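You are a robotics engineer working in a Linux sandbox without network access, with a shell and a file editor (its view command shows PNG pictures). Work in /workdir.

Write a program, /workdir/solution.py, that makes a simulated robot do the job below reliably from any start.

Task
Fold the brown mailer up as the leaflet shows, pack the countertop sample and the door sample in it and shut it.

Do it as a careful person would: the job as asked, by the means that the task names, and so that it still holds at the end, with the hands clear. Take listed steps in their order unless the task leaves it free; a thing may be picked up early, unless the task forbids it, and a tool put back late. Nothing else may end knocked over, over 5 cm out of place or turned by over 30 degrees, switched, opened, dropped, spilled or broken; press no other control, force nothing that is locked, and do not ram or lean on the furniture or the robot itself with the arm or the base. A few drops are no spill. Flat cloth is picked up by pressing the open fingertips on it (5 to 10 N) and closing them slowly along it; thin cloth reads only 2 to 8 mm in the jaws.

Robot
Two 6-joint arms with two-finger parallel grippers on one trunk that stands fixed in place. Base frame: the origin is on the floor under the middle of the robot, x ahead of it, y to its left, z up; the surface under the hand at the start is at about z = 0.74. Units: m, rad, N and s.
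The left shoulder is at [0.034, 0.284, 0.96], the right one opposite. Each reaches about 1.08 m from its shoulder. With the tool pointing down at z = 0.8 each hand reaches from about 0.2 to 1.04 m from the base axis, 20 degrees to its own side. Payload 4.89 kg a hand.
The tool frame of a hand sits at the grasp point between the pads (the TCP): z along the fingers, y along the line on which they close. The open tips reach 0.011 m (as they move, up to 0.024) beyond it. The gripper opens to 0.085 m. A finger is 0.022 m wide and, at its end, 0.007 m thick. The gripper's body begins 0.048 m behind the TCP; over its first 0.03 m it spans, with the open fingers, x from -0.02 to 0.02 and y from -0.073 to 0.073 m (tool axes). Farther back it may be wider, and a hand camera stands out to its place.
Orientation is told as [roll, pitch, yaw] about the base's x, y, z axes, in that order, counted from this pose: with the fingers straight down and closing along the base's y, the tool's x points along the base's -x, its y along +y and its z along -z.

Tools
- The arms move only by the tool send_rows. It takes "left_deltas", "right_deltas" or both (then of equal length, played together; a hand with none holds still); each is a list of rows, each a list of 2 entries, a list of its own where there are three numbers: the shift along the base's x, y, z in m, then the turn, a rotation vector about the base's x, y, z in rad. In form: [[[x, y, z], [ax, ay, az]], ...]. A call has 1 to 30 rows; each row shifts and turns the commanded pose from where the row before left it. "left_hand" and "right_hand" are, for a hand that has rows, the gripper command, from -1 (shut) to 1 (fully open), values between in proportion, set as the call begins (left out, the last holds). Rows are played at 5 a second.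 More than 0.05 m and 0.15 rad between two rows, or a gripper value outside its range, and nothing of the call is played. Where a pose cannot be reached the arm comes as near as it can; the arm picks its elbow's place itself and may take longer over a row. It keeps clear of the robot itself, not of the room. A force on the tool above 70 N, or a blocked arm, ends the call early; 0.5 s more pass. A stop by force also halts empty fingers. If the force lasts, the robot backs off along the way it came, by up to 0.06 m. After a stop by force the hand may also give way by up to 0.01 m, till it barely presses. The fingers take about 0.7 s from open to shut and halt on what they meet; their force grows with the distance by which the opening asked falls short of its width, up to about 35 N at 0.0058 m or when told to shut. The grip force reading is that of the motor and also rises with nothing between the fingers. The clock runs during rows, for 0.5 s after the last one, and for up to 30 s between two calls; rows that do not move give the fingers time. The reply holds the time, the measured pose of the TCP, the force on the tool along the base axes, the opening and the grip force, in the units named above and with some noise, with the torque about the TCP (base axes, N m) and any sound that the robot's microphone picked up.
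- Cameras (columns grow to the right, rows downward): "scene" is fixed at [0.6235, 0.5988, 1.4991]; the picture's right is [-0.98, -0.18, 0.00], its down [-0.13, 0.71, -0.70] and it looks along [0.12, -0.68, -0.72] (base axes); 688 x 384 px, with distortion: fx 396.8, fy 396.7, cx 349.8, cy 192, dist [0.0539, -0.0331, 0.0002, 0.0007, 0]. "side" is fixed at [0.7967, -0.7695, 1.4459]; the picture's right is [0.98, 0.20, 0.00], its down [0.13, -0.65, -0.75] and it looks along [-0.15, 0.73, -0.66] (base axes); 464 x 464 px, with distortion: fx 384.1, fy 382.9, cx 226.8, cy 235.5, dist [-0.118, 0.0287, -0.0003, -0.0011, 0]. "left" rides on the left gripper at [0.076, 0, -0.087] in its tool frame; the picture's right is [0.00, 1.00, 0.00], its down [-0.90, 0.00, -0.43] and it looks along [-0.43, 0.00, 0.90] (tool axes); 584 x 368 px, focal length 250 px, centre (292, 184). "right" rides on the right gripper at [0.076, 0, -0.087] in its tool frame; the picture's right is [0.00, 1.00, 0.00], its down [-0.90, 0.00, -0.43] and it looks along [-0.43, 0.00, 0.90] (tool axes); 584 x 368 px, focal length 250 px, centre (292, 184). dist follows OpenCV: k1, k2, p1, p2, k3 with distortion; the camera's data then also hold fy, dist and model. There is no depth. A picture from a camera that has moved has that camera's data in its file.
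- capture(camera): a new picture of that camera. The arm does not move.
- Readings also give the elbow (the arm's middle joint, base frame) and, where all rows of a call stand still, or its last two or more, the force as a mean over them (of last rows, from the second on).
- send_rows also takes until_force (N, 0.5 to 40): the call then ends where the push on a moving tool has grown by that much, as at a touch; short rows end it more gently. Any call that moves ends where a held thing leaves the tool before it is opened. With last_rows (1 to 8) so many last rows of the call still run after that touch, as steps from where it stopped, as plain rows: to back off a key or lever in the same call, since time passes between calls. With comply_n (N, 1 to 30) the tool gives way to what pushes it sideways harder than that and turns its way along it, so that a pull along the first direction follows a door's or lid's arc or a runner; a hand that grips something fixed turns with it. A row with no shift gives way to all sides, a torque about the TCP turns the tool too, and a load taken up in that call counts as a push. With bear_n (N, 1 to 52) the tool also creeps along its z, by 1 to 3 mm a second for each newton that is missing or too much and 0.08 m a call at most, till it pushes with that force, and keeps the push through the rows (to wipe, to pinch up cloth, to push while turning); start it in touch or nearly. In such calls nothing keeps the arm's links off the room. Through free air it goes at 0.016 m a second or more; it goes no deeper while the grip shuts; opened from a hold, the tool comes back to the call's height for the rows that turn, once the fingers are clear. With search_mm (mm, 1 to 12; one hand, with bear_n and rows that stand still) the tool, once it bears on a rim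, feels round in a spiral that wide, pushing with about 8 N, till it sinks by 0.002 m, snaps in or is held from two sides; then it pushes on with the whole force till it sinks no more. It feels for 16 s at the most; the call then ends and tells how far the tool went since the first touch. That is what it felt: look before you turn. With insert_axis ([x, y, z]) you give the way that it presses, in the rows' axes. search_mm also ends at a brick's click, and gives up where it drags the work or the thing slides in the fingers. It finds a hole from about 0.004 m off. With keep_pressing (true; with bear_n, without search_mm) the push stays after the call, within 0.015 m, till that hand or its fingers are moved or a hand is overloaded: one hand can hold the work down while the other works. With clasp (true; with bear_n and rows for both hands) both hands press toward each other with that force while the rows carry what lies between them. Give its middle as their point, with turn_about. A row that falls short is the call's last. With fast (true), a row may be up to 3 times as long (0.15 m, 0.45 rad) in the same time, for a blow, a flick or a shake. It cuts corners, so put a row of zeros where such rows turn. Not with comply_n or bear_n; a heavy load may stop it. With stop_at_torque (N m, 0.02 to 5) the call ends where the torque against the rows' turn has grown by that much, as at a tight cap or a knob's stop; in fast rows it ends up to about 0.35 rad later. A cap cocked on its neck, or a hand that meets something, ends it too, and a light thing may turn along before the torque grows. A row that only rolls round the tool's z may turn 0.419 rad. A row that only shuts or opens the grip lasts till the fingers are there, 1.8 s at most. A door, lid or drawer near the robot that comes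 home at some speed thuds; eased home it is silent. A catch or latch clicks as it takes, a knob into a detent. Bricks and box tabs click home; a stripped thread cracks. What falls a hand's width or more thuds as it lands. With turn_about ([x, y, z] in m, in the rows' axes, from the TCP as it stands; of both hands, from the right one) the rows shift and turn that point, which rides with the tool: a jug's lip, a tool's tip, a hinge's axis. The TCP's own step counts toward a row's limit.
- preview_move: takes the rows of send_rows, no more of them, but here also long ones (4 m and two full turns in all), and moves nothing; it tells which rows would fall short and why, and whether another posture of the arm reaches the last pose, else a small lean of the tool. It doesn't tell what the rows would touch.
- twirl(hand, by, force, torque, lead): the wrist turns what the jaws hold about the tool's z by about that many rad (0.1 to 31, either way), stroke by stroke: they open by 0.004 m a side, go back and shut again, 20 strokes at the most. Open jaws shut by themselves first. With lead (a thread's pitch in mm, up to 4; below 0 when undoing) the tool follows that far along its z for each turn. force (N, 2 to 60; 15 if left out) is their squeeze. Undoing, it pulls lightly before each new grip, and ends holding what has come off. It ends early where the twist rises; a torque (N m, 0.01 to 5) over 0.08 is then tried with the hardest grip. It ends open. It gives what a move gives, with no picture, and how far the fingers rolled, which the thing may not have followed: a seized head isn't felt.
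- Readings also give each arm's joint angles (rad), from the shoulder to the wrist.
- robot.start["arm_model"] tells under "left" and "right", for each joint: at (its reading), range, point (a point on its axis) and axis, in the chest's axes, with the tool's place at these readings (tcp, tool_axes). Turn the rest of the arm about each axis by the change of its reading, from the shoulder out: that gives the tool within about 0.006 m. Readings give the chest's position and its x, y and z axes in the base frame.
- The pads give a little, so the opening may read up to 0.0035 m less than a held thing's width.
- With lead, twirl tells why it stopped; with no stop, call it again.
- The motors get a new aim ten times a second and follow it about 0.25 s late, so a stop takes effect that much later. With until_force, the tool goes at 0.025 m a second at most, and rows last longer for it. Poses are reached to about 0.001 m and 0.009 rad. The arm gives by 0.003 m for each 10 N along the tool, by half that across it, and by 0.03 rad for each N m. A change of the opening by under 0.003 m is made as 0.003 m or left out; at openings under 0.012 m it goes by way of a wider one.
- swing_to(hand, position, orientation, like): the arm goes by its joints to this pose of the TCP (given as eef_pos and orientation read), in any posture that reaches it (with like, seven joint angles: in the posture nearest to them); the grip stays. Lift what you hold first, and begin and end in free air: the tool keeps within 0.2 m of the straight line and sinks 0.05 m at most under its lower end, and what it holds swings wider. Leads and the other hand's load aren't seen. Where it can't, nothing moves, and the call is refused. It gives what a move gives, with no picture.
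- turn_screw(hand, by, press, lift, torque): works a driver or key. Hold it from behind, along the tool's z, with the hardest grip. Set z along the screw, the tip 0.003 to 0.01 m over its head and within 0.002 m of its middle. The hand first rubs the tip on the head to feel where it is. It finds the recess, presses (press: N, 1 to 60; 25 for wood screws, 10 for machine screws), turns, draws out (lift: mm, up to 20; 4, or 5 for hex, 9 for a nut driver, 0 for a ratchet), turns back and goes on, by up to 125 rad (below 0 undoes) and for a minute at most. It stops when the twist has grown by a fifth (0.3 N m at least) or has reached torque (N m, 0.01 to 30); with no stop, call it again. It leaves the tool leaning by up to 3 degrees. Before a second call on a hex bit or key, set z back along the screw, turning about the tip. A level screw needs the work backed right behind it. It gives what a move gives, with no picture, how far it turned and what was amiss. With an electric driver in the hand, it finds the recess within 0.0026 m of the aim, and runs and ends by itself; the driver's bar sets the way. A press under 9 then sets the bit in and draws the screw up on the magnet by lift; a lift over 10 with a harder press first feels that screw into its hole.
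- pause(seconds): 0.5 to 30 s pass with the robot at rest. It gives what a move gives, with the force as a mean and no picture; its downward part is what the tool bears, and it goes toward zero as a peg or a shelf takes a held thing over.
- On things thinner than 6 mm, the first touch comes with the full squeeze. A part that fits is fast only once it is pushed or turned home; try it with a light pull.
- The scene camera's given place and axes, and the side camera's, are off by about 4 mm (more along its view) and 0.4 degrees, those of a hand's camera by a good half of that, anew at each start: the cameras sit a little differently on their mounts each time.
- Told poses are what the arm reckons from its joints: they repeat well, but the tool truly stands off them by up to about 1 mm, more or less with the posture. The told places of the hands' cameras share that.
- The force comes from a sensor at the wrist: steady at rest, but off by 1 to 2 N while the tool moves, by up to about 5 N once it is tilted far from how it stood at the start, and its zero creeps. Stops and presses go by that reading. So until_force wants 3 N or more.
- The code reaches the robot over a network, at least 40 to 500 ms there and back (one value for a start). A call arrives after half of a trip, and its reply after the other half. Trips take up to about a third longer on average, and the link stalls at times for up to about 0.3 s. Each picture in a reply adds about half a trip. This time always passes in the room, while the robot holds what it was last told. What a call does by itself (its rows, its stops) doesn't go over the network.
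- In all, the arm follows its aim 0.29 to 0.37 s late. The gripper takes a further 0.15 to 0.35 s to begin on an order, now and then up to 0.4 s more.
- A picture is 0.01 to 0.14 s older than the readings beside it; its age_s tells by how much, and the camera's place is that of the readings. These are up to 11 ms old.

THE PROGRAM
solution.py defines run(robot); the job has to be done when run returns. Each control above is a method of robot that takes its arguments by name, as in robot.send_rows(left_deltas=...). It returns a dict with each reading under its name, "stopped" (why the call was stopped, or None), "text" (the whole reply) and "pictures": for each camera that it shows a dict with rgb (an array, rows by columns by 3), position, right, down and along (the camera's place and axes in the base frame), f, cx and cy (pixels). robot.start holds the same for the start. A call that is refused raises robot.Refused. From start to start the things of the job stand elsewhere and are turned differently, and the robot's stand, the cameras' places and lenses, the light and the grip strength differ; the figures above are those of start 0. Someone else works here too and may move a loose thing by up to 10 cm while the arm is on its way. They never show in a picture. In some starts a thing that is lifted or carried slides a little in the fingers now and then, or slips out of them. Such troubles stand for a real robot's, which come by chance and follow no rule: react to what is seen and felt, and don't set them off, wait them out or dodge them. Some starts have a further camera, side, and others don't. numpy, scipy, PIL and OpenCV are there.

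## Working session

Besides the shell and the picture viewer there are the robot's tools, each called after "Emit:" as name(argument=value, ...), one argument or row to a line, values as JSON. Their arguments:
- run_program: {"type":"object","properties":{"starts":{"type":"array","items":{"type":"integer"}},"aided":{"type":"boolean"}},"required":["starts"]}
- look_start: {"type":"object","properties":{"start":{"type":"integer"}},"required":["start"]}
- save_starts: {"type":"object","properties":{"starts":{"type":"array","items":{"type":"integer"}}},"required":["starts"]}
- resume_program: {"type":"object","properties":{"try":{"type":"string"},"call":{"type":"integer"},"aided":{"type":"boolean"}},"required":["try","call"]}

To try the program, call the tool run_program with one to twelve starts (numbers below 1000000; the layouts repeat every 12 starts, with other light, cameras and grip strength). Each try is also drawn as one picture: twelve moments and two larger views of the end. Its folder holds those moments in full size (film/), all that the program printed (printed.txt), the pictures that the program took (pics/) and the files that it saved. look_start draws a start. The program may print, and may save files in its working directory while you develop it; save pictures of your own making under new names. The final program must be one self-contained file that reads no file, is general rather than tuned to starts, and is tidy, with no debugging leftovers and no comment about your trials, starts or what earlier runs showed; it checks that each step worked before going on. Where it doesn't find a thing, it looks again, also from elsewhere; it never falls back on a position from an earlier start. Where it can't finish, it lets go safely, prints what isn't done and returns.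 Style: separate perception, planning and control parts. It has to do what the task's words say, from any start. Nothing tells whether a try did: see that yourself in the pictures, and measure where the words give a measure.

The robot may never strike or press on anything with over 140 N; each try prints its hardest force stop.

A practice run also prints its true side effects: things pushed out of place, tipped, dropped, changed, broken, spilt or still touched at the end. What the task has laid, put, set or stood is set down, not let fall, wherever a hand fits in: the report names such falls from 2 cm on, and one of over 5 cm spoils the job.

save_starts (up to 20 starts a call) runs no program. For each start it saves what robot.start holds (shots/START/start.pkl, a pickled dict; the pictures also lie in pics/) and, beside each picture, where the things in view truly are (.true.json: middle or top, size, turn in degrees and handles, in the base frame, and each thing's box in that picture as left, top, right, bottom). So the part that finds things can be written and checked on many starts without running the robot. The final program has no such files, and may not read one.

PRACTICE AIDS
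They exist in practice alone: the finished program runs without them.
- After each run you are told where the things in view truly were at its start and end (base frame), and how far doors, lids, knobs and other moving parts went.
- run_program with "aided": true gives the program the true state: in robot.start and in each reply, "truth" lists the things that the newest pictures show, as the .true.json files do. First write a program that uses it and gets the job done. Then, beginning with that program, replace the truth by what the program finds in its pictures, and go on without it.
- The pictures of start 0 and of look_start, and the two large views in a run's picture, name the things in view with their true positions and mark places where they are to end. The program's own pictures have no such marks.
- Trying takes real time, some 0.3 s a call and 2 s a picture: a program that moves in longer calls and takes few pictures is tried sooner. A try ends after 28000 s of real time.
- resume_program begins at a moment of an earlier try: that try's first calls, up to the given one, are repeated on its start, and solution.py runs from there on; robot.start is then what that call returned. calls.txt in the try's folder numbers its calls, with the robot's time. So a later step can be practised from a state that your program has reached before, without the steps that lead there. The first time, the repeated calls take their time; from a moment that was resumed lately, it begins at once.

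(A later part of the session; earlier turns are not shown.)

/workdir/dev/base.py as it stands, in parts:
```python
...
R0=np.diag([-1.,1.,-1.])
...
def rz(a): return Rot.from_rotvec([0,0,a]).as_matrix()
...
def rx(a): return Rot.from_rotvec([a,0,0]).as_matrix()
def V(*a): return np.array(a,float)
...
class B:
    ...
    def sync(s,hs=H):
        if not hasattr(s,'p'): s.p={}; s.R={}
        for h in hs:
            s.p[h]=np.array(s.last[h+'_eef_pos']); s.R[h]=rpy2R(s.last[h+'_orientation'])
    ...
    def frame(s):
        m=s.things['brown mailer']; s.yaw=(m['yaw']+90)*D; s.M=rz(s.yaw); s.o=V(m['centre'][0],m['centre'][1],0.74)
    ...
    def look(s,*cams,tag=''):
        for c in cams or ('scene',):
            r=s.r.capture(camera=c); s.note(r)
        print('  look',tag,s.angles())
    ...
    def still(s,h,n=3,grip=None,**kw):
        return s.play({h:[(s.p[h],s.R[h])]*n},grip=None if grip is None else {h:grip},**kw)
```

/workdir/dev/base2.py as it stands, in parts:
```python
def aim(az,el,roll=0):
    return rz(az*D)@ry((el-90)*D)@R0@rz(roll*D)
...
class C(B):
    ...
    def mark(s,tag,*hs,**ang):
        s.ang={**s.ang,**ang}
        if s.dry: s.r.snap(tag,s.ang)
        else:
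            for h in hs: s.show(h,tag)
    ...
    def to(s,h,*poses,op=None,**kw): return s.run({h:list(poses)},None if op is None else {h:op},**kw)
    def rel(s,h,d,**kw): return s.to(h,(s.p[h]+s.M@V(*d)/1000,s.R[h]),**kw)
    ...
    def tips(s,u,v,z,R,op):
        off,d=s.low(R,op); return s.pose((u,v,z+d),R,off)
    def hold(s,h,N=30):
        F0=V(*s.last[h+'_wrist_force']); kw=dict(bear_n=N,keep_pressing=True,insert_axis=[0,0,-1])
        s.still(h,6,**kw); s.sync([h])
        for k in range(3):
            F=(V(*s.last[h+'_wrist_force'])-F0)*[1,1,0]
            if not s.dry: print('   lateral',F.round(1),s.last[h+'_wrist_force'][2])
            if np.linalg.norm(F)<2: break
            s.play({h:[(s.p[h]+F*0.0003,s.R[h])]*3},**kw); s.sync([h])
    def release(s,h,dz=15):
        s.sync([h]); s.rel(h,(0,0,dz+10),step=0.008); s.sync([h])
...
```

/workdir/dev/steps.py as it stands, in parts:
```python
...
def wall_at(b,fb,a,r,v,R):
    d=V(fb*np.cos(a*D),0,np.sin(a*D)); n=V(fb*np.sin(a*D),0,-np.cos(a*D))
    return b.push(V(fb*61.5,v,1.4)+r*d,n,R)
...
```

View /workdir/v/leaflet.png

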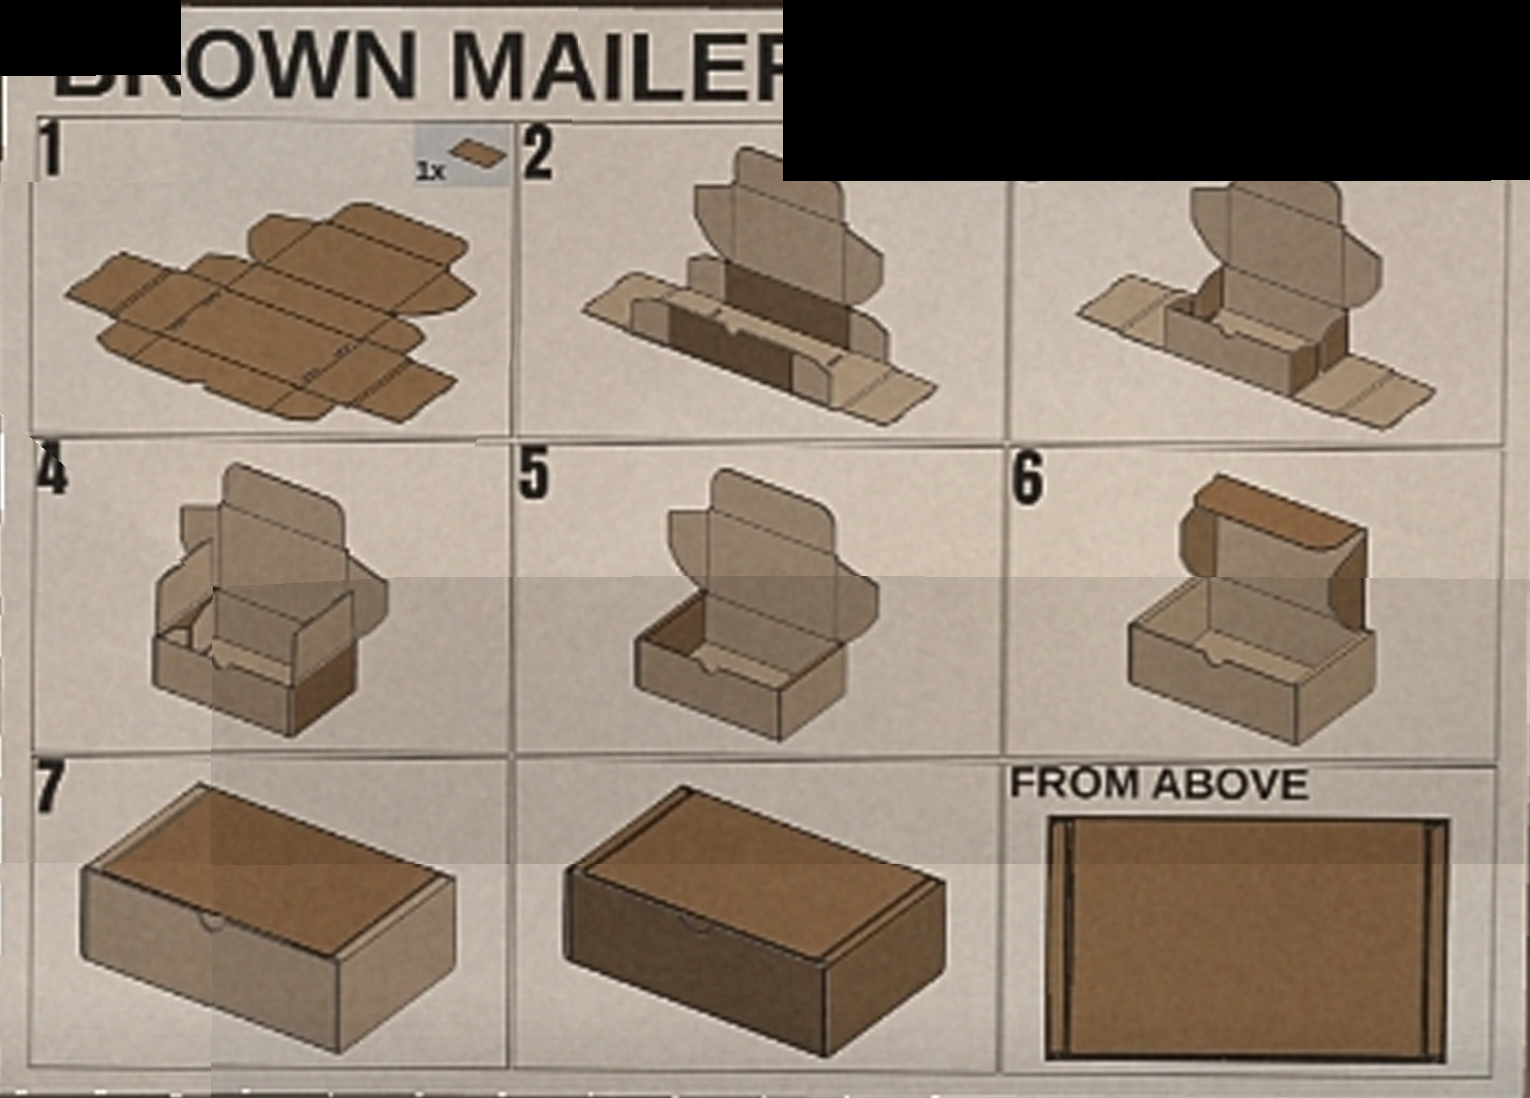

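View /workdir/v/blank.png

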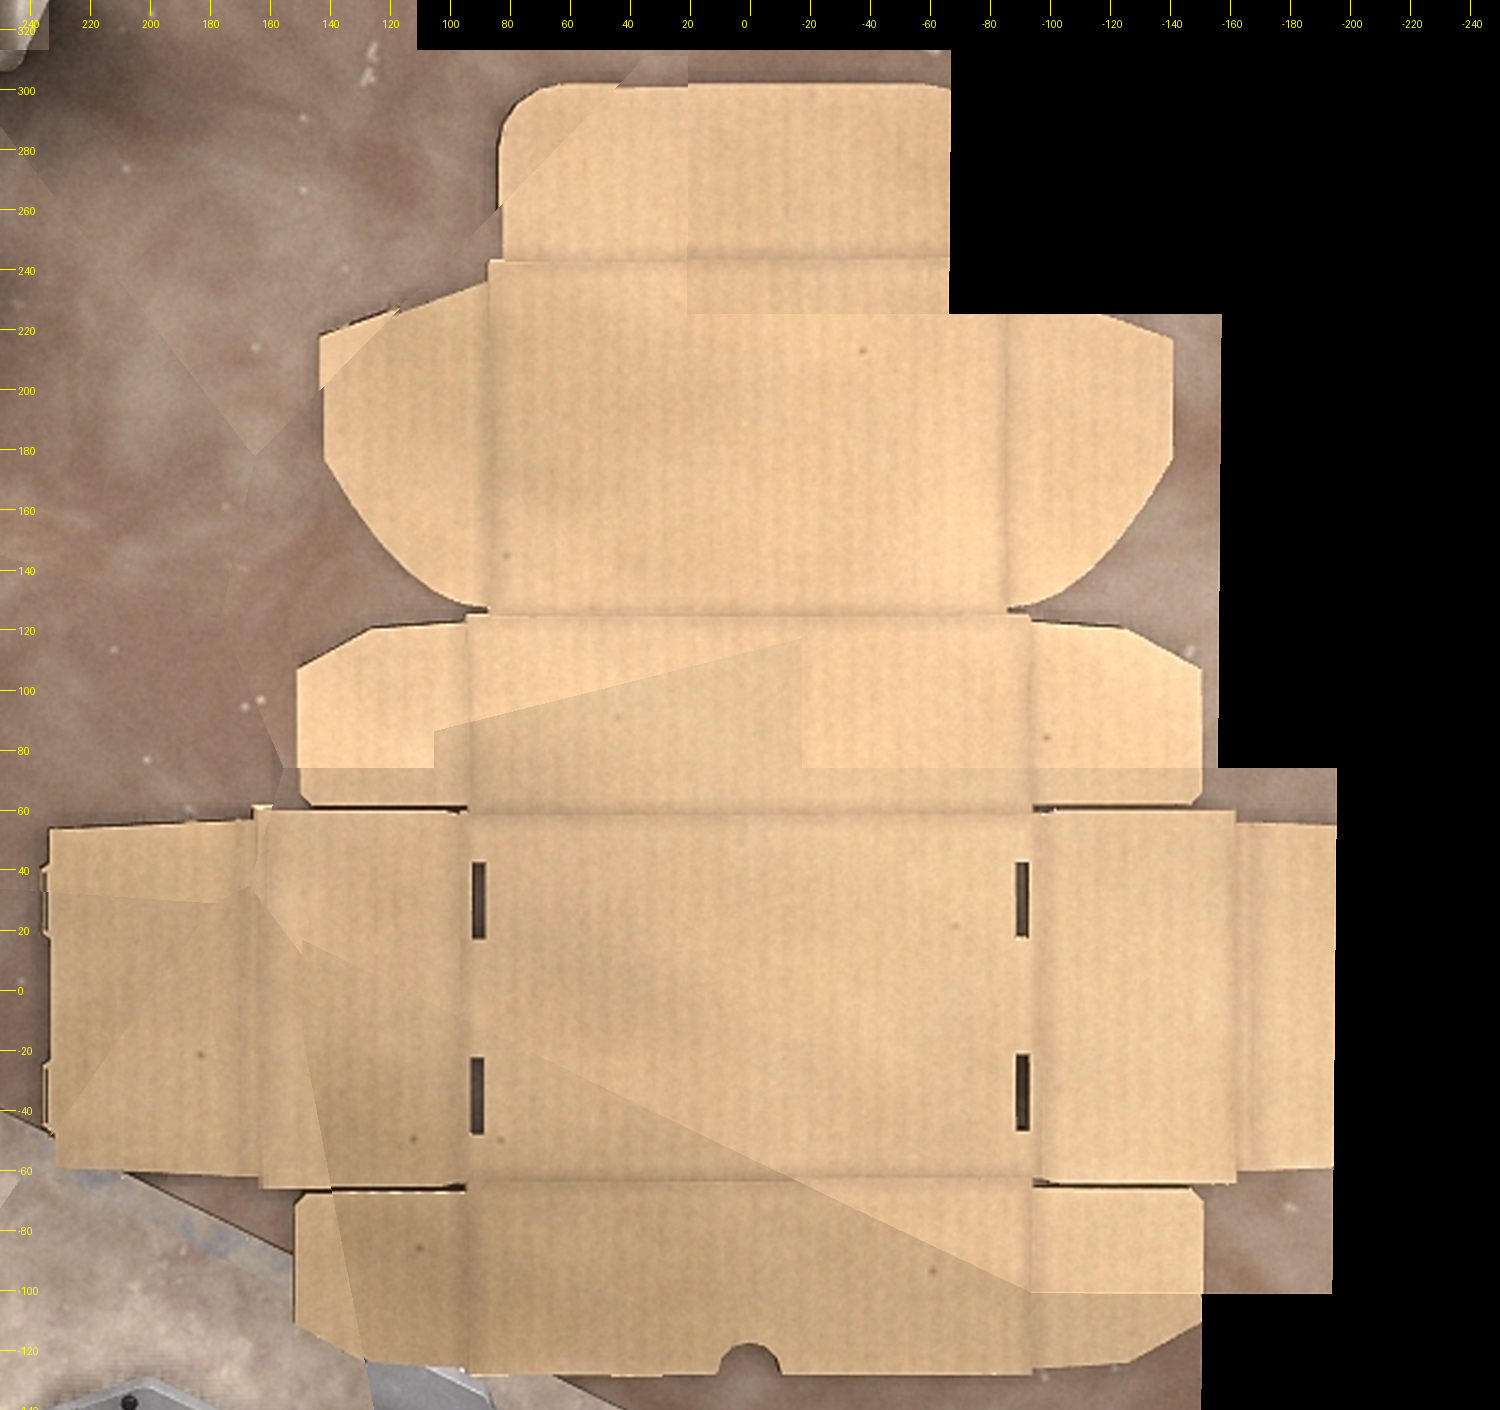

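```bash
cd /workdir && ./lg && cat dev/dry.py && sed -n 1,127p dev/kin.py && ls runs/017_start8 runs/017_start8/pics && tail -5 runs/017_start8/calls.txt | cut -c1-200
```

```text
/workdir/runs/017_start8
  look   | [0.672, 0.061, 0.741] -96.0 t0
  look   | [0.672, 0.061, 0.741] -96.0 t0
   lateral [-4.4 -2.7  0. ] 14.7
   lateral [1.5 0.5 0. ] 13.5
STOP stopped in row 4 (right hand): the held thing left the tool; the comma
  look   | [0.607, 0.064, 0.742] -96.0 t0
   lateral [-3.6 -2.7  0. ] 13.7
   lateral [-0.3  1.6  0. ] 14.5
STOP stopped in row 4 (right hand): the held thing left the tool; the comma
  look   | [0.543, 0.061, 0.742] -96.0 t0
   lateral [-4.  -2.2  0. ] 14.9
   lateral [-1.2 -0.2  0. ] 15.7
STOP stopped in row 3 (right hand): the held thing left the tool; the comma
  look   | [0.551, 0.06, 0.741] -96.0 t0
seesaw t=36.5 r tcp=[-114.    -9.9  -10. ] F=[ 1.2  2.2 -0.1] T=[-0.17  0.03 -0.11] op=0.0851 Bw=-1 Fw=-2 | [0.547, 0.06, 0.75] -95.0 t18
under t=37.8 l tcp=[263.   74.2  51.5] F=[-1.2  1.6  1.9] T=[0.17 0.02 0.19] op=0.0000 Bw=-1 Fw=-2 | [0.547, 0.06, 0.75] -95.0 t17
let go t=40.4 r tcp=[-114.6  -10.3   30.3] F=[ 1.5  2.2 -1.6] T=[-0.19  0.01 -0.13] op=0.0851 Bw=-1 Fw=-2 | [0.547, 0.06, 0.748] -96.0 t14
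   lateral [-1.6 -2.8  0. ] 29.0
   lateral [-0.4 -0.1  0. ] 29.2
hold t=46.6 r tcp=[-10.5  -9.7  17.2] F=[ 1.4  1.9 29.2] T=[-0.5   0.14 -0.11] op=0.0857 Bw=13 Fw=-2 lid=9 tuckflap=1 | [0.547, 0.06, 0.741] -96.0 t0
back1 t=50.9 l tcp=[-48.   74.6 189.3] F=[-0.   1.3  2.6] T=[0.2  0.02 0.19] op=0.0000 Bw=117 Fw=-2 lid=9 tuckflap=3 | [0.547, 0.06, 0.741] -96.0 t0
back done t=56.0 l tcp=[217.2 203.8 187.1] F=[-1.6  0.9  1.7] T=[ 0.16 -0.01  0.26] op=0.0000 Bw=52 Fw=-2 lid=1 | [0.547, 0.06, 0.741] -96.0 t0
   lateral [-9.  -3.3  0. ] 30.3
   lateral [-0.9 -0.5  0. ] 28.7
hold2 t=68.4 r tcp=[ 15.5 -34.7  13. ] F=[-1.  -0.1 28.7] T=[0.01 0.08 0.02] op=0.0860 Bw=51 Fw=-2 lid=1 | [0.546, 0.06, 0.741] -96.0 t0
below t=70.3 l tcp=[-141.8   55.9   -1.6] F=[-0.2  0.2  2.5] T=[ 0.06  0.2  -0.02] op=0.0000 Bw=51 Fw=-2 lid=1 | [0.546, 0.06, 0.741] -96.0 t0
front1 t=73.8 l tcp=[-73.5  55.5  70.8] F=[-3.1 -1.4  1.9] T=[ 0.09  0.32 -0.05] op=0.0000 Bw=50 Fw=94 lid=0 | [0.551, 0.06, 0.741] -98.0 t0
front done t=77.7 l tcp=[-139.8   65.5   91.8] F=[0.5 0.4 2.5] T=[ 0.06  0.29 -0.04] op=0.0000 Bw=50 Fw=46 lid=0 | [0.551, 0.06, 0.741] -98.0 t0
STOP stopped in row 4 (right hand): the held thing left the tool; the comma
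   lateral [-3.   0.6  0. ] 28.7
   lateral [-2.5 -0.6  0. ] 29.2
   lateral [-1.8  0.1  0. ] 29.6
hold3 t=90.5 r tcp=[  10.3 -198.    18.3] F=[-1.9 -1.  29.6] T=[-0.2   0.25  0.04] op=0.0753 Bw=50 Fw=46 | [0.55, 0.06, 0.742] -98.0 t0
behind t=94.6 l tcp=[121.2  70.2  37.8] F=[-1.2  1.6 -1.6] T=[-0.26  0.07  0.29] op=0.0000 Bw=58 Llidwg=2 Riw=1 Rwt=-1 lid=1 | [0.55, 0.06, 0.742] -98.0 t0
Bw 130 t=97.5 l tcp=[44.2 62.1 69.1] F=[2.  0.9 1. ] T=[-0.17 -0.07  0.09] op=0.0000 Bw=123 Llidwg=1 Riw=1 Rwt=-1 lid=1 | [0.545, 0.06, 0.742] -97.0 t0
STOP stopped in row 17 (left hand): the force on the tool changed by as muc
Bw creased t=101.4 l tcp=[37.1 62.7 51.7] F=[2.7 0.8 3.6] T=[-0.21  0.    0.11] op=0.0000 Bw=141 LBe=-12 Llidwg=1 RBe=-12 Riw=1 Rwt=-1 lid=1 | [0.545, 0.06, 0.742] -97.0 t0
Bw back t=104.7 l tcp=[106.2  70.7  54.6] F=[-2.3  1.5 -0.9] T=[-0.2  -0.07  0.38] op=0.0000 Bw=73 LBe=-1 Llidwg=1 RBe=-1 Riw=1 Rwt=-1 lid=1 | [0.545, 0.06, 0.742] -97.0 t0
before t=112.0 l tcp=[-129.3   37.5   38. ] F=[-0.2  0.1  3.3] T=[0.17 0.32 0.01] op=0.0000 Bw=73 Fw=46 RBe=-1 Riw=1 Rwt=-1 | [0.546, 0.06, 0.742] -97.0 t0
Fw 130 t=114.9 l tcp=[-47.1  35.3  65.7] F=[-3.2  0.8  3. ] T=[ 0.02  0.19 -0.02] op=0.0000 Bw=72 Fw=122 LBe=-1 RBe=-1 Riw=1 Rwt=-1 | [0.556, 0.059, 0.742] -100.0 t0
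STOP stopped in row 17 (left hand): the force on the tool changed by as muc
Fw creased t=119.0 l tcp=[-35.1  35.3  48.4] F=[-3.3  1.   7. ] T=[-0.01  0.18 -0.06] op=0.0000 Bw=72 Fw=142 LBe=-1 LFe=-13 RBe=-1 RFe=-13 Riw=1 Rwt=-1 | [0.557, 0.059, 0.742] -100.0 t0
Fw back t=122.4 l tcp=[-106.2   37.2   61.5] F=[ 0.5 -0.1  2.9] T=[0.15 0.34 0.02] op=0.0000 Bw=72 Fw=77 LBe=-1 LFe=-1 RBe=-1 RFe=-1 Riw=1 Rwt=-1 | [0.556, 0.059, 0.742] -100.0 t0
STOP stopped in row 4 (right hand): the held thing left the tool; the comma
  look  Bw=72 Fw=77 LFe=-1 RBe=-1 RFe=-1 Riw=1 Rwt=-1 lid=1 | [0.556, 0.059, 0.742] -100.0 t0
"""Dry run: python3 dev/dry.py script.py x y yaw edge [tags]  -> clearances, v/dry.png"""
import sys,os; sys.path.insert(0,'/workdir/dev')
import numpy as np, cv2, kin
from scipy.spatial.transform import Rotation as Rot
R0=np.diag([-1.,1,-1])
class Dry:
    class Refused(Exception): pass
    dry=True
    def __init__(s,x,y,yaw,edge):
        s.q={h:kin.ARM[h].q0.copy() for h in kin.ARM}; s.op={h:0.085 for h in s.q}; s.t=0; s.pics=[]; s.worst=(9,''); s.own=(9,''); s.tab=9; s.body=9; s.err=0; s.dq=0
        s.o=np.array([x,y,0.74]); s.yaw=yaw; s.edge=edge; s.cmd={h:kin.ARM[h].fk(s.q[h])[:2] for h in s.q}; s.start=s.reply(); s.want=None
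    def reply(s):
        r={'time':s.t,'stopped':None,'text':'','truth':[{'name':'brown mailer','centre':list(s.o),'yaw':s.yaw-90,'tilt':0}]}
        for h in s.q:
            p,R=s.cmd[h]; r[h+'_eef_pos']=p.copy(); r[h+'_orientation']=Rot.from_matrix(R@R0).as_euler('xyz'); r[h+'_opening']=s.op[h]
            r[h+'_wrist_force']=r[h+'_ft_torque']=np.zeros(3); r[h+'_finger_force']=0; r[h+'_joint angles']=np.insert(s.q[h],2,0)
        return r
    def capture(s,camera): return {'truth':s.reply()['truth']}
    def pause(s,seconds): return s.reply()
    def send_rows(s,**a):
        n=max(len(a.get(h+'_deltas',[])) for h in s.q)
        for h in s.q:
            if h+'_hand' in a: s.op[h]=(a[h+'_hand']+1)*0.0425
        for i in range(n):
            for h in s.q:
                if h+'_deltas' in a:
                    d,w=a[h+'_deltas'][i]; assert np.linalg.norm(d)<=0.0501 and np.linalg.norm(w)<=0.42
                    p,R=s.cmd[h]; s.cmd[h]=(p+d,Rot.from_rotvec(w).as_matrix()@R)
                    q,e=kin.ARM[h].ik(*s.cmd[h],s.q[h]); s.dq=max(s.dq,np.abs(q-s.q[h]).max()); s.q[h]=q; s.err=max(s.err,e)
            if i%2==0 or i==n-1:
                c,o,S,G=kin.clearance(s.q,s.op); s.worst=min(s.worst,c); s.own=min(s.own,o)
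                for h in s.q:
                    g=G[h][(kin.gpoints(s.op[h])[:,2]<-0.015)&(G[h][:,0]>s.edge)]; k=S[h][0][S[h][0][:,0]+S[h][0][:,3]>s.edge]
                    t=S[h][0][[n in('fore','w1','w2','w3') for n in S[h][1]]]; s.body=min(s.body,(np.hypot(np.maximum(t[:,0]-0.115,0),np.maximum(np.abs(t[:,1])-0.15,0))-t[:,3]).min())
                    s.tab=min([s.tab]+list(g[:,2]-0.74)+list(k[:,2]-k[:,3]-0.74))
        s.t+=n*0.2+0.7; return s.reply()
    def snap(s,tag,ang):
        sys.stdout.write('%-22s arms %4.0f %-14s own %4.0f body %4.0f table %4.0f ikerr %.3f dq %.2f q5 %.2f %.2f q6 %.2f %.2f\n'%(tag,s.worst[0]*1e3,s.worst[1],s.own[0]*1e3,s.body*1e3,min(s.tab*1e3,999),s.err,s.dq,s.q['left'][4],s.q['right'][4],s.q['left'][5],s.q['right'][5]))
        s.worst=(9,''); s.own=(9,''); s.tab=9; s.body=9; s.err=0; s.dq=0
        if tag in s.want:
            im=kin.views(kin.scene(s.q,s.op,ang,s.o,Rot.from_euler('z',s.yaw,degrees=True).as_matrix(),s.edge)); cv2.putText(im,tag,(5,18),0,0.6,(0,0,0),1); s.pics.append(im)
if __name__=='__main__':
    os.chdir('/tmp'); d=Dry(*map(float,sys.argv[2:6])); d.want=sys.argv[6:]; g={}
    exec(open('/workdir/'+sys.argv[1]).read(),g); g['run'](d)
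    if d.pics: cv2.imwrite('/workdir/v/dry.png',np.vstack(d.pics)[:,:,::-1])
"""Offline model: arm kinematics, clearances, drawings."""
import numpy as np, pickle, cv2
from scipy.spatial.transform import Rotation as Rot
from scipy.spatial import ConvexHull
ST=pickle.load(open('/workdir/shots/0/start.pkl','rb'))
CH=np.array([0,0,0.96]); J=[0,1,3,4,5,6]
def rod(a,t):
    K=np.array([[0,-a[2],a[1]],[a[2],0,-a[0]],[-a[1],a[0],0]]); return np.eye(3)+np.sin(t)*K+(1-np.cos(t))*K@K
class Arm:
    def __init__(s,h):
        m=ST['arm_model'][h]; s.q0=np.array(m['at'])[J]; s.rng=np.array(m['range'])[J]
        s.pt=np.array(m['point'])[J]+CH; s.ax=np.array(m['axis'])[J]; s.ax/=np.linalg.norm(s.ax,axis=1)[:,None]
        s.tcp=np.array(m['tcp'])+CH; s.R=Rot.from_matrix(np.array(m['tool_axes']).T).as_matrix()
    def fk(s,q):
        R=np.eye(3); t=np.zeros(3); P=[];A=[]
        for i in range(6):
            P.append(R@s.pt[i]+t); A.append(R@s.ax[i])
            r=rod(s.ax[i],q[i]-s.q0[i]); t=t+R@(s.pt[i]-r@s.pt[i]); R=R@r
        return R@s.tcp+t,R@s.R,np.array(P),np.array(A)
    def jac(s,q):
        p,R,P,A=s.fk(q); return np.vstack([np.cross(A,p-P).T,A.T])
    def ik(s,p,R,q):
        q=q.copy()
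        for it in range(30):
            p1,R1,P,A=s.fk(q); e=np.r_[p-p1,Rot.from_matrix(R@R1.T).as_rotvec()]
            if np.linalg.norm(e)<1e-4: break
            Jm=np.vstack([np.cross(A,p1-P).T,A.T]); dq=np.linalg.solve(Jm.T@Jm+1e-4*np.eye(6),Jm.T@e)
            q=np.clip(q+dq*min(1,0.4/np.abs(dq).max()),s.rng[:,0],s.rng[:,1])
        return q,np.linalg.norm(e)
    def capsules(s,q):
        p,R,P,A=s.fk(q); x=p-0.242*R[:,2]
        n=P[4]-P[3]; n/=np.linalg.norm(n); m=x-P[4]; m/=np.linalg.norm(m)
        el=P[2]+n*0.135
        return [(P[1],el,0.058,'upper'),(el,P[2]-0.0*n,0.06,'elbow'),(P[2],P[3],0.045,'fore'),(P[3]-0.02*n,P[4],0.042,'w1'),(P[4]-0.02*m,x,0.042,'w2'),(x-0.02*R[:,2],p-0.13*R[:,2],0.04,'w3')]
ARM={h:Arm(h) for h in('left','right')}
def box(x0,x1,y0,y1,z0,z1): return np.array([[x,y,z] for x in(x0,x1) for y in(y0,y1) for z in(z0,z1)],float)
def prism(yz,hx): return np.array([[x,y,z] for x in(-hx,hx) for y,z in yz],float)
def link(a,b,r,hx):
    return prism([(c[0]+r*np.cos(t),c[1]+r*np.sin(t)) for c in(a,b) for t in np.arange(8)*np.pi/4],hx)
def tipz(op):
    y=op*500-5.5; return 11+np.sqrt(57.5**2-y*y)-44
def gripper(op):
    """convex parts in tool frame, mm"""
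    y=op*500; tz=tipz(op); j=np.array([y+7.7,tz-44.5]); c=j+[18,-6.5]
    a=np.array([30.6,-83.5])-[0,5]; d=np.linalg.norm(c-a); l1,l2=31.7,47.7+4
    an=np.arctan2(*(c-a)[::-1])-np.arccos(np.clip((l1*l1+d*d-l2*l2)/(2*l1*d),-1,1)); e=a+l1*np.array([np.cos(an),np.sin(an)])
    half=[box(-11,11,y,y+7,tz-37.5,tz),prism([(y+6,tz-6),(y+11,tz-6),(y+13,tz-12),(y+13,tz-38),(y+6,tz-38)],8),link(j,c,6,13.5),link(j,(13.2,-80),6,19.5),link(c,e,6,12),link(a,e,6,6)]
    parts=half+[p*[1,-1,1] for p in half]
    t=np.arange(12)*np.pi/6; ring=lambda r,z:np.c_[r*np.cos(t),r*np.sin(t),np.full(12,z)]
    parts+=[np.vstack([ring(38,-160),ring(38,-100),box(-17,17,-40,40,-85,-80),box(-15,15,-20,20,-52,-50)]),box(-55,-30,-17,17,-122,-85),box(63,100,-16,16,-117,-85),box(36,70,-5,5,-127,-103)]
    return parts
def surf(v,st=8):
    h=ConvexHull(v); o=[]
    for f in h.simplices:
        for i in range(3):
            a,b=v[f[i]],v[f[(i+1)%3]]; n=int(np.linalg.norm(a-b)/st)+2; o.append(np.linspace(a,b,n))
    return np.unique(np.round(np.vstack(o),0),axis=0)
_gp={}
def gpoints(op):
    k=round(op*200)
    if k not in _gp: _gp[k]=np.vstack([surf(v) for v in gripper(k/200)])/1000
    return _gp[k]
from scipy.spatial import cKDTree
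def spheres(h,q):
    o=[];n=[]
    for a,b,r,nm in ARM[h].capsules(q):
        k=int(np.linalg.norm(a-b)/0.015)+2; o.append(np.c_[np.linspace(a,b,k),np.full(k,r)]); n+=[nm]*k
    return np.vstack(o),n
def clearance(q,op):
    S={};G={}
    for h in ARM:
        S[h]=spheres(h,q[h]); p,R,_,_=ARM[h].fk(q[h]); G[h]=gpoints(op[h])@R.T+p
    a,b=S['left'][0],S['right'][0]
    d=np.linalg.norm(a[:,None,:3]-b[None,:,:3],axis=2)-a[:,3:]-b[:,3]; i,j=np.unravel_index(d.argmin(),d.shape)
    best=[(d.min(),S['left'][1][i]+'-'+S['right'][1][j])]
    T={h:cKDTree(G[h]) for h in G}
    best.append((T['left'].query(G['right'][::2])[0].min(),'grip-grip'))
    for h,o in(('left','right'),('right','left')):
        d=T[h].query(S[o][0][:,:3])[0]-S[o][0][:,3]; best.append((d.min(),h[0]+'grip-'+S[o][1][d.argmin()]))
    own=[]
    for h in ARM:
        k=[i for i,n in enumerate(S[h][1]) if n in('upper','fore','elbow')]; s=S[h][0][k]
        own.append(((T[h].query(s[:,:3])[0]-s[:,3]).min(),h[0]+'own'))
    return min(best),min(own),S,G
# mailer panels: name, parent, hinge point, axis, outline (flat coords)
def mirror(o): return [(u,-v) for u,v in o]
def rect(u0,u1,v0,v1): return [(u0,v0),(u1,v0),(u1,v1),(u0,v1)]
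PAN=[('base',None,None,None,rect(-61.5,61.5,-98,98)),('Fw','base',(-61.5,0),(0,1),rect(-126,-61.5,-94,94)),('Bw','base',(61.5,0),(0,-1),rect(61.5,127,-94,94)),
 ('lid','Bw',(127,0),(0,-1),rect(127,245,-86.5,86.5)),('tuckflap','lid',(245,0),(0,-1),[(245,-83),(285,-83),(298,-77),(303.5,-63),(303.5,63),(298,77),(285,83),(245,83)])]
for S_,sg in(('L',1),('R',-1)):
    f=(lambda o:o) if sg>0 else mirror; ear=[(63.5,94),(125,94),(123,125),(109.5,151),(67,151),(63.5,147)]
    PAN+=[(S_+'Be','Bw',(0,94*sg),(sg,0),f(ear)),(S_+'Fe','Fw',(0,94*sg),(sg,0),f([(-u,v) for u,v in ear])),
     (S_+'lidwg','lid',(0,86.5*sg),(sg,0),f([(129,86.5),(238,86.5),(219,141.5),(179,141.5),(160,131),(146,120),(137,110),(131,100)])),
     (S_+'ow','base',(0,98*sg),(sg,0),f(rect(-62.5,62.5,98,162.5))),(S_+'wt',S_+'ow',(0,162.5*sg),(sg,0),f(rect(-58.5,58.5,162.5,170))),(S_+'iw',S_+'wt',(0,170*sg),(sg,0),f([(-58.5,170),(58.5,170),(56.5,233),(-56.5,233)]))]
def mailer(ang):
    T={};o={}
    for n,par,hp,ax,out in PAN:
        if par is None: R,t=np.eye(3),np.zeros(3)
        else:
            r=rod(np.array([*ax,0.]),np.radians(ang.get(n,0))); c=np.array([*hp,1.4]); R0,t0=T[par]; R,t=R0@r,t0+R0@(c-r@c)
        T[n]=(R,t); o[n]=np.array([[u,v,z] for z in(0,2.8) for u,v in out])@R.T+t
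    return o
def draw(parts,az,el,c,scale=1.3,size=(420,420)):
    """parts: [(verts mm, colour)], orthographic z-buffer"""
    az,el=np.radians([az,el]); f=np.array([np.cos(el)*np.cos(az),np.cos(el)*np.sin(az),-np.sin(el)]); r=np.array([np.sin(az),-np.cos(az),0]); dn=np.cross(f,r)
    M=np.array([r,dn,f]); im=np.full((size[1],size[0],3),255,np.uint8); zb=np.full(im.shape[:2],1e9); yy,xx=np.mgrid[:size[1],:size[0]]; idm=np.zeros(im.shape[:2],int)
    for k,(v,col) in enumerate(parts):
        q=(v-c)@M.T*scale+[size[0]/2,size[1]/2,0]; h=ConvexHull(q)
        for t,e in zip(h.simplices,h.equations):
            if e[2]>-1e-3: continue
            m=np.zeros(im.shape[:2],np.uint8); cv2.fillConvexPoly(m,np.round(q[t,:2]*16).astype(np.int32),1,shift=4); m=m>0
            if not m.any(): continue
            z=np.clip(-(e[0]*xx[m]+e[1]*yy[m]+e[3])/e[2],q[t,2].min(),q[t,2].max()); w=z<zb[m]; iy,ix=yy[m][w],xx[m][w]
            zb[iy,ix]=z[w]; im[iy,ix]=np.array(col)*(0.55+0.45*abs(e[:3]@[0.3,0.5,0.81])); idm[iy,ix]=k+1
    ed=(idm!=np.roll(idm,1,0))|(idm!=np.roll(idm,1,1)); im[ed]=im[ed]*0.5
    return im
def caps(a,b,r):
    d=np.random.RandomState(0).randn(40,3); d/=np.linalg.norm(d,axis=1)[:,None]; return np.vstack([a+r*d,b+r*d])
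def scene(q,op,ang,o,M,edge):
    L=lambda P:(P-o)@M*1000
    parts=[(L(box(edge,edge+0.5,o[1]-0.4,o[1]+0.4,0.70,0.7399)),(150,140,140))]+[(v,(230,180,110)) for v in mailer(ang).values()]
    for h,col in(('left',(90,140,230)),('right',(230,100,100))):
        p,R,_,_=ARM[h].fk(q[h]); parts+=[(L(v/1000@R.T+p),col) for v in gripper(op[h])]
        parts+=[(L(caps(a,b,r)),col) for a,b,r,n in ARM[h].capsules(q[h])[2:]]
    return parts
def views(parts,c=(0,0,60),scale=0.9,vs=((0,0),(90,0),(0,90),(215,30))):
    return np.hstack([draw(parts,a,e,np.array(c),scale,(380,380)) for a,e in vs])
runs/017_start8:
calls.txt
film
film.png
log.txt
pics
printed.txt
solution.py

runs/017_start8/pics:
000_left.json
000_left.png
000_right.json
000_right.png
000_scene.json
000_scene.png
000_side.json
000_side.png
001_scene.json
001_scene.png
003_scene.json
003_scene.png
012_scene.json
012_scene.png
020_scene.json
020_scene.png
028_scene.json
028_scene.png
089_scene.json
089_scene.png
090_side.json
090_side.png
67 124.8 s send_rows
68 126.0 s send_rows
69 127.2 s send_rows
70 127.4 s capture
71 127.6 s capture
```

View /workdir/runs/017_start8/film.png

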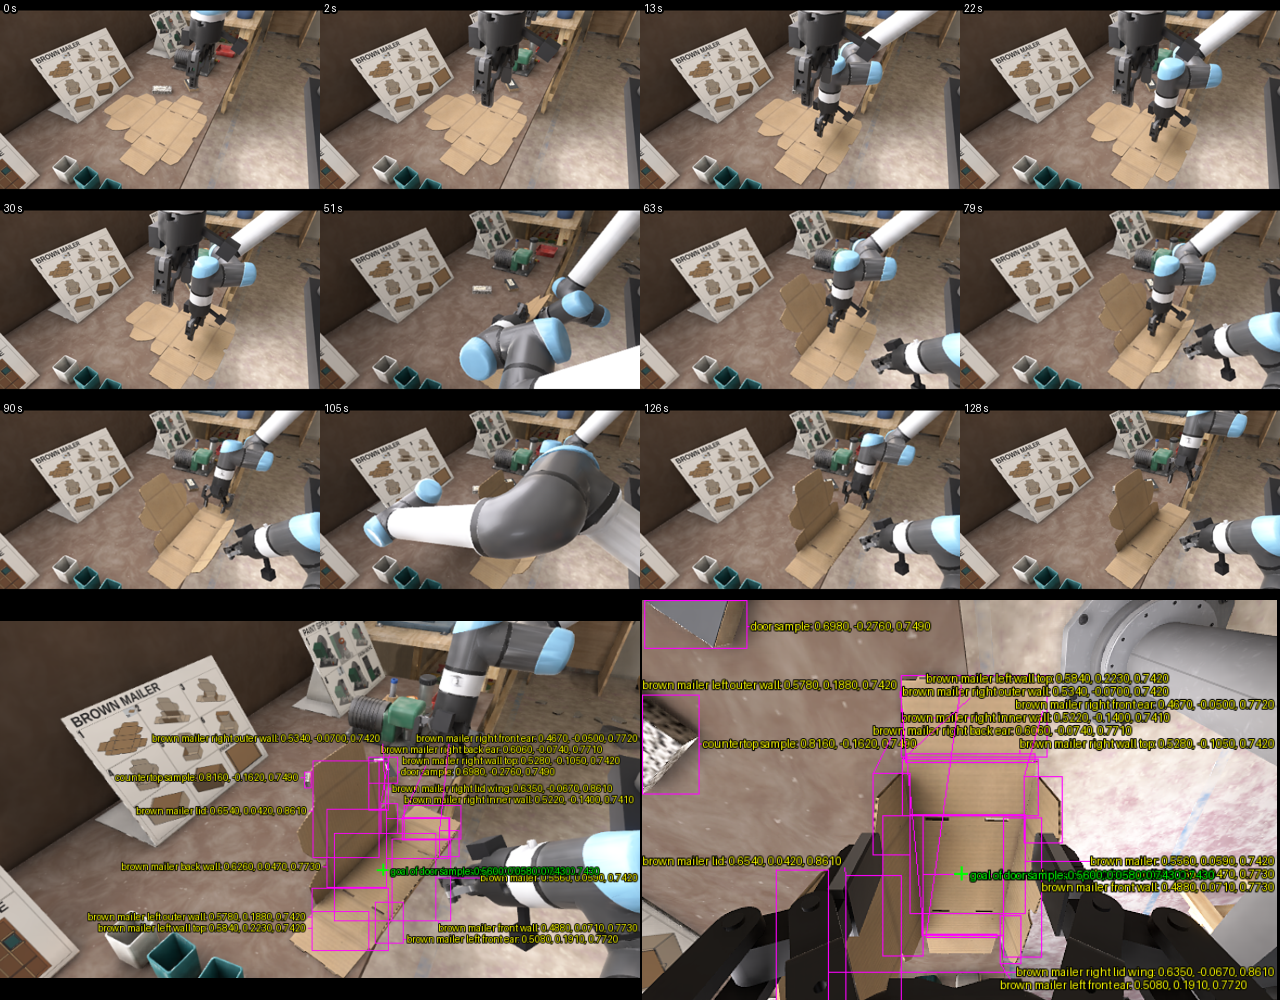

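```bash
cd /workdir && cat > dev/e9.py <<'EOF'
def crease(b,fb,Rf,a0,v,N=33):
    nm='Bw' if fb>0 else 'Fw'
    b.to('left',*[wall_at(b,fb,a,52,v,Rf(a)) for a in np.linspace(a0,135,6)]); b.mark(nm+' 130','left',**{nm:130})
    n=b.M@V(-fb*np.sin(30*D),0,-np.cos(30*D))
    for N in (20,30,40):
        b.still('left',8,bear_n=N,insert_axis=n.tolist()); b.sync(['left']); b.mark(nm+' creased %d'%N,'left',**{nm:155})
    b.to('left',wall_at(b,fb,130,52,v,Rf(130)),step=0.01); b.sync(['left'])
    b.to('left',*[wall_at(b,fb,a,50,v,Rf(a)) for a in np.linspace(130,70,5)]); b.mark(nm+' back','left',**{nm:88})
def run(robot):
    b=C(robot); b.look('scene'); b.frame()
    b.frame(); RH=rx(12*D)@rz(90*D)@R0
    b.to('right',b.tips(10,-195,90,RH,70),op=70); b.to('right',b.tips(10,-195,4,RH,70),step=0.025); b.hold('right'); b.mark('hold3','right')
    Rb=lambda a:aim(-135,np.interp(a,[70,130],[24,65]),-90)
    p,R=wall_at(b,1,60,50,55,Rb(60))
    b.to('left',b.tips(-60,220,130,aim(-70,60,-70),0),b.tips(100,215,90,aim(-110,45,-90),0),(p+b.M@V(0.02,0.12,0.015),R),(p,R)); b.mark('behind','left')
    crease(b,1,Rb,60,55)
    b.rel('left',(15,130,20)); b.frame()
    Rf=lambda a:aim(-25,np.interp(a,[60,130],[45,60]))
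    p,R=wall_at(b,-1,60,54,30,Rf(60))
    b.to('left',b.tips(100,215,110,aim(-110,55,-90),0),b.tips(-80,200,120,aim(-50,60,-40),0),(p+b.M@V(-0.03,0.02,0.04),R),(p+b.M@V(-0.015,0,0),R),(p,R)); b.mark('before','left')
    crease(b,-1,Rf,60,30)
    b.rel('left',(-20,20,60)); b.release('right'); b.rel('right',(0,0,110)); b.look('scene')
EOF
./mk e9
```

```text
(no output)
```

Emit:
resume_program(
  try="017_start8",
  call=71,
  aided=true,
)

```text
start 8: the program ran to its end; ended at 178 s after 27 calls; force stops 0; side effects: none; picture: runs/018_start8/film.png
truly, at the start (base frame, m): brown mailer middle [0.672, 0.061, 0.741], turned -96.0 degrees; countertop sample middle [0.816, -0.162, 0.749], turned 26.0 degrees; brown mailer inside top [0.676, 0.06, 0.743], turned -96.0 degrees; door sample middle [0.698, -0.276, 0.749], turned -50.0 degrees; filter bowl middle [0.69, -0.6, 0.846], turned -90.0 degrees; brown mailer left front ear middle [0.593, 0.192, 0.741], turned to -0.0 degrees (shut 90.0, open 0.0); brown mailer front wall middle [0.579, 0.071, 0.741], turned to 0.0 degrees (shut 90.0, open 0.0); brown mailer left outer wall middle [0.686, 0.191, 0.741], turned to 0.0 degrees (shut 90.0, open 0.0); brown mailer left wall top middle [0.689, 0.227, 0.741], turned to 0.0 degrees (shut 90.0, open 0.0); brown mailer left inner wall middle [0.693, 0.262, 0.741], turned to 0.0 degrees (shut 90.0, open 0.0); brown mailer right front ear middle [0.567, -0.051, 0.741], turned to -0.0 degrees (shut 90.0, open 0.0); brown mailer right inner wall middle [0.651, -0.14, 0.741], turned to 0.0 degrees (shut 90.0, open 0.0); white insert cup middle [0.595, 0.41, 0.773], turned -92.0 degrees; brown mailer left back ear middle [0.777, 0.173, 0.741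], turned to 0.0 degrees (shut 90.0, open 0.0); brown mailer back wall middle [0.766, 0.051, 0.741], turned to -0.0 degrees (shut 90.0, open 0.0); brown mailer right outer wall middle [0.658, -0.07, 0.741], turned to 0.0 degrees (shut 90.0, open 0.0)
truly, at the end (base frame, m): brown mailer middle [0.556, 0.059, 0.741], turned -100.0 degrees; countertop sample middle [0.816, -0.162, 0.749], turned 26.0 degrees; brown mailer inside top [0.56, 0.058, 0.743], turned -100.0 degrees; door sample middle [0.698, -0.276, 0.749], turned -50.0 degrees; brown mailer right lid wing middle [0.596, -0.061, 0.867], turned to 0.2 degrees (shut 90.0, open 0.0); brown mailer left front ear middle [0.506, 0.19, 0.772], turned to -22.8 degrees (shut 90.0, open 0.0); brown mailer front wall middle [0.495, 0.07, 0.774], turned to 88.5 degrees (shut 90.0, open 0.0); brown mailer right inner wall middle [0.521, -0.14, 0.742], turned to 0.5 degrees (shut 90.0, open 0.0); brown mailer right wall top middle [0.527, -0.105, 0.742], turned to -0.5 degrees (shut 90.0, open 0.0); brown mailer right back ear middle [0.611, -0.07, 0.773], turned to -33.5 degrees (shut 90.0, open 0.0); brown mailer right front ear middle [0.464, -0.047, 0.772], turned to -22.8 degrees (shut 90.0, open 0.0); brown mailer right outer wall middle [0.534, -0.07, 0.742], turned to 0.1 degrees (shut 90.0, open 0.0); brown mailer left outer wall middle [0.579, 0.188, 0.742], turned to 0.0 degrees (shut 90.0, open 0.0); brown mailer left lid wing middle [0.635, 0.158, 0.867], turned to 0.3 degrees (shut 90.0, open 0.0); brown mailer lid middle [0.615, 0.048, 0.866], turned to -0.1 degrees (shut 90.0, open 0.0); brown mailer left wall top middle [0.586, 0.223, 0.742], turned to 0.0 degrees (shut 90.0, open 0.0)
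truly, parts that move: brown mailer left front ear turns from 90 (shut) to 0 (open) degrees: -0 at the start, -47.6 to 0.4 on the way, -22.8 at the end; brown mailer front wall turns from 90 (shut) to 0 (open) degrees: 0 at the start, -1.9 to 154.8 on the way, 88.5 at the end; brown mailer left outer wall turns from 90 (shut) to 0 (open) degrees: 0 at the start, -0.1 to 0.1 on the way, 0 at the end; brown mailer left wall top turns from 90 (shut) to 0 (open) degrees: 0 at the start, -0.1 to 0 on the way, 0 at the end; brown mailer left inner wall turns from 90 (shut) to 0 (open) degrees: 0 at the start, 0 to 0 on the way, 0 at the end; brown mailer right front ear turns from 90 (shut) to 0 (open) degrees: -0 at the start, -47.6 to 0.4 on the way, -22.8 at the end; brown mailer right inner wall turns from 90 (shut) to 0 (open) degrees: 0 at the start, -0.1 to 1 on the way, 0.5 at the end; brown mailer left back ear turns from 90 (shut) to 0 (open) degrees: 0 at the start, -68.2 to 0.4 on the way, -33.2 at the end
```

```bash
cd /workdir && ./lg
```

```text
/workdir/runs/018_start8
  look  Bw=72 Fw=77 LFe=-1 RBe=-1 RFe=-1 Riw=1 Rwt=-1 lid=1 | [0.556, 0.059, 0.742] -100.0 t0
   lateral [-2.7 -0.3  0. ] 28.5
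   lateral [-2.5  2.   0. ] 29.3
   lateral [-2.4 -0.5  0. ] 28.9
hold3 t=136.3 r tcp=[   9.8 -198.2   18.3] F=[-1.8 -1.1 28.8] T=[-0.18  0.04  0.1 ] op=0.0753 Bw=72 Fw=77 LFe=-1 RBe=-1 RFe=-1 Riw=1 Rwt=-1 | [0.556, 0.059, 0.742] -100.0 t0
behind t=141.5 l tcp=[113.6  71.6  48.6] F=[-1.9  1.8 -1.3] T=[-0.28  0.01  0.35] op=0.0000 Bw=72 LBe=-1 Llidwg=1 RBe=-1 RFe=-1 Riw=1 Rwt=-1 lid=1 | [0.556, 0.059, 0.742] -100.0 t0
Bw 130 t=144.0 l tcp=[38.  64.5 67.2] F=[1.2 1.5 0.2] T=[-0.2  -0.09  0.09] op=0.0000 Bw=133 LBe=-1 LFe=-1 Llidwg=1 RBe=-1 RFe=-1 Riw=1 Rwt=-1 lid=1 | [0.556, 0.059, 0.742] -100.0 t0
Bw creased 20 t=146.3 l tcp=[31.2 64.  57.7] F=[ 4.5  1.  14.3] T=[-0.2   0.09  0.11] op=0.0000 Bw=143 LBe=-13 LFe=-1 Llidwg=1 RBe=-13 RFe=-1 Riw=1 Rwt=-1 lid=1 | [0.556, 0.059, 0.741] -100.0 t0
Bw creased 30 t=148.6 l tcp=[27.5 63.9 52. ] F=[ 5.7 -0.  26.9] T=[-0.16  0.16  0.1 ] op=0.0000 Bw=150 LBe=-31 LFe=-1 Llidwg=1 RBe=-31 RFe=-1 Riw=1 Rwt=-1 lid=1 | [0.556, 0.059, 0.741] -100.0 t0
Bw creased 40 t=150.9 l tcp=[22.5 63.7 42.4] F=[ 9.5  0.4 27.6] T=[-0.16  0.08  0.06] op=0.0000 Bw=161 LBe=-68 RBe=-68 RFe=-1 Riw=1 Rwt=-1 lid=-4 | [0.556, 0.059, 0.741] -100.0 t0
Bw back t=155.8 l tcp=[106.5  70.2  53.7] F=[-2.2  1.3 -0.8] T=[-0.18 -0.03  0.35] op=0.0000 Bw=91 LBe=-33 RBe=-34 RFe=-1 Riw=1 Rwt=-1 | [0.556, 0.059, 0.742] -100.0 t0
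before t=161.3 l tcp=[-116.9   35.9   58.5] F=[-0.3  0.1  3.8] T=[0.13 0.36 0.  ] op=0.0000 Bw=91 Fw=62 LFe=-1 RBe=-34 RFe=-1 Riw=1 Rwt=-1 | [0.556, 0.059, 0.742] -100.0 t0
Fw 130 t=163.2 l tcp=[-40.5  34.1  63.7] F=[-1.8  0.4  3. ] T=[ 0.    0.15 -0.04] op=0.0000 Bw=91 Fw=132 LBe=-33 LFe=-1 RBe=-34 RFe=-1 Riw=1 Rwt=-1 | [0.557, 0.059, 0.742] -100.0 t0
Fw creased 20 t=165.5 l tcp=[-33.6  34.1  55.3] F=[-3.7 -1.2 13.5] T=[ 0.03 -0.   -0.03] op=0.0000 Bw=91 Fw=142 LBe=-33 LFe=-9 RBe=-34 RFe=-9 Riw=1 Rwt=-1 | [0.557, 0.059, 0.742] -100.0 t0
Fw creased 30 t=167.8 l tcp=[-29.6  34.   49.5] F=[-9.3  0.4 23.1] T=[-0.02  0.16 -0.03] op=0.0000 Bw=91 Fw=149 LBe=-33 LFe=-27 RBe=-34 RFe=-27 Riw=1 Rwt=-1 | [0.557, 0.059, 0.741] -100.0 t0
Fw creased 40 t=170.1 l tcp=[-26.2  34.4  45.3] F=[-12.    2.4  32.6] T=[ 0.13  0.37 -0.03] op=0.0000 Bw=91 Fw=155 LBe=-33 LFe=-48 RBe=-34 RFe=-48 Riw=1 Rwt=-1 | [0.558, 0.059, 0.741] -100.0 t0
Fw back t=173.2 l tcp=[-106.2   37.2   61.4] F=[0.9 0.3 3.3] T=[ 0.14  0.42 -0.07] op=0.0000 Bw=91 Fw=89 LFe=-23 RBe=-34 RFe=-23 Riw=1 Rwt=-1 | [0.557, 0.059, 0.742] -100.0 t0
STOP stopped in row 4 (right hand): the held thing left the tool; the comma
  look  Fw=88 LFe=-23 RBe=-34 RFe=-23 Riw=0 Rwt=-0 | [0.556, 0.059, 0.741] -100.0 t0
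```

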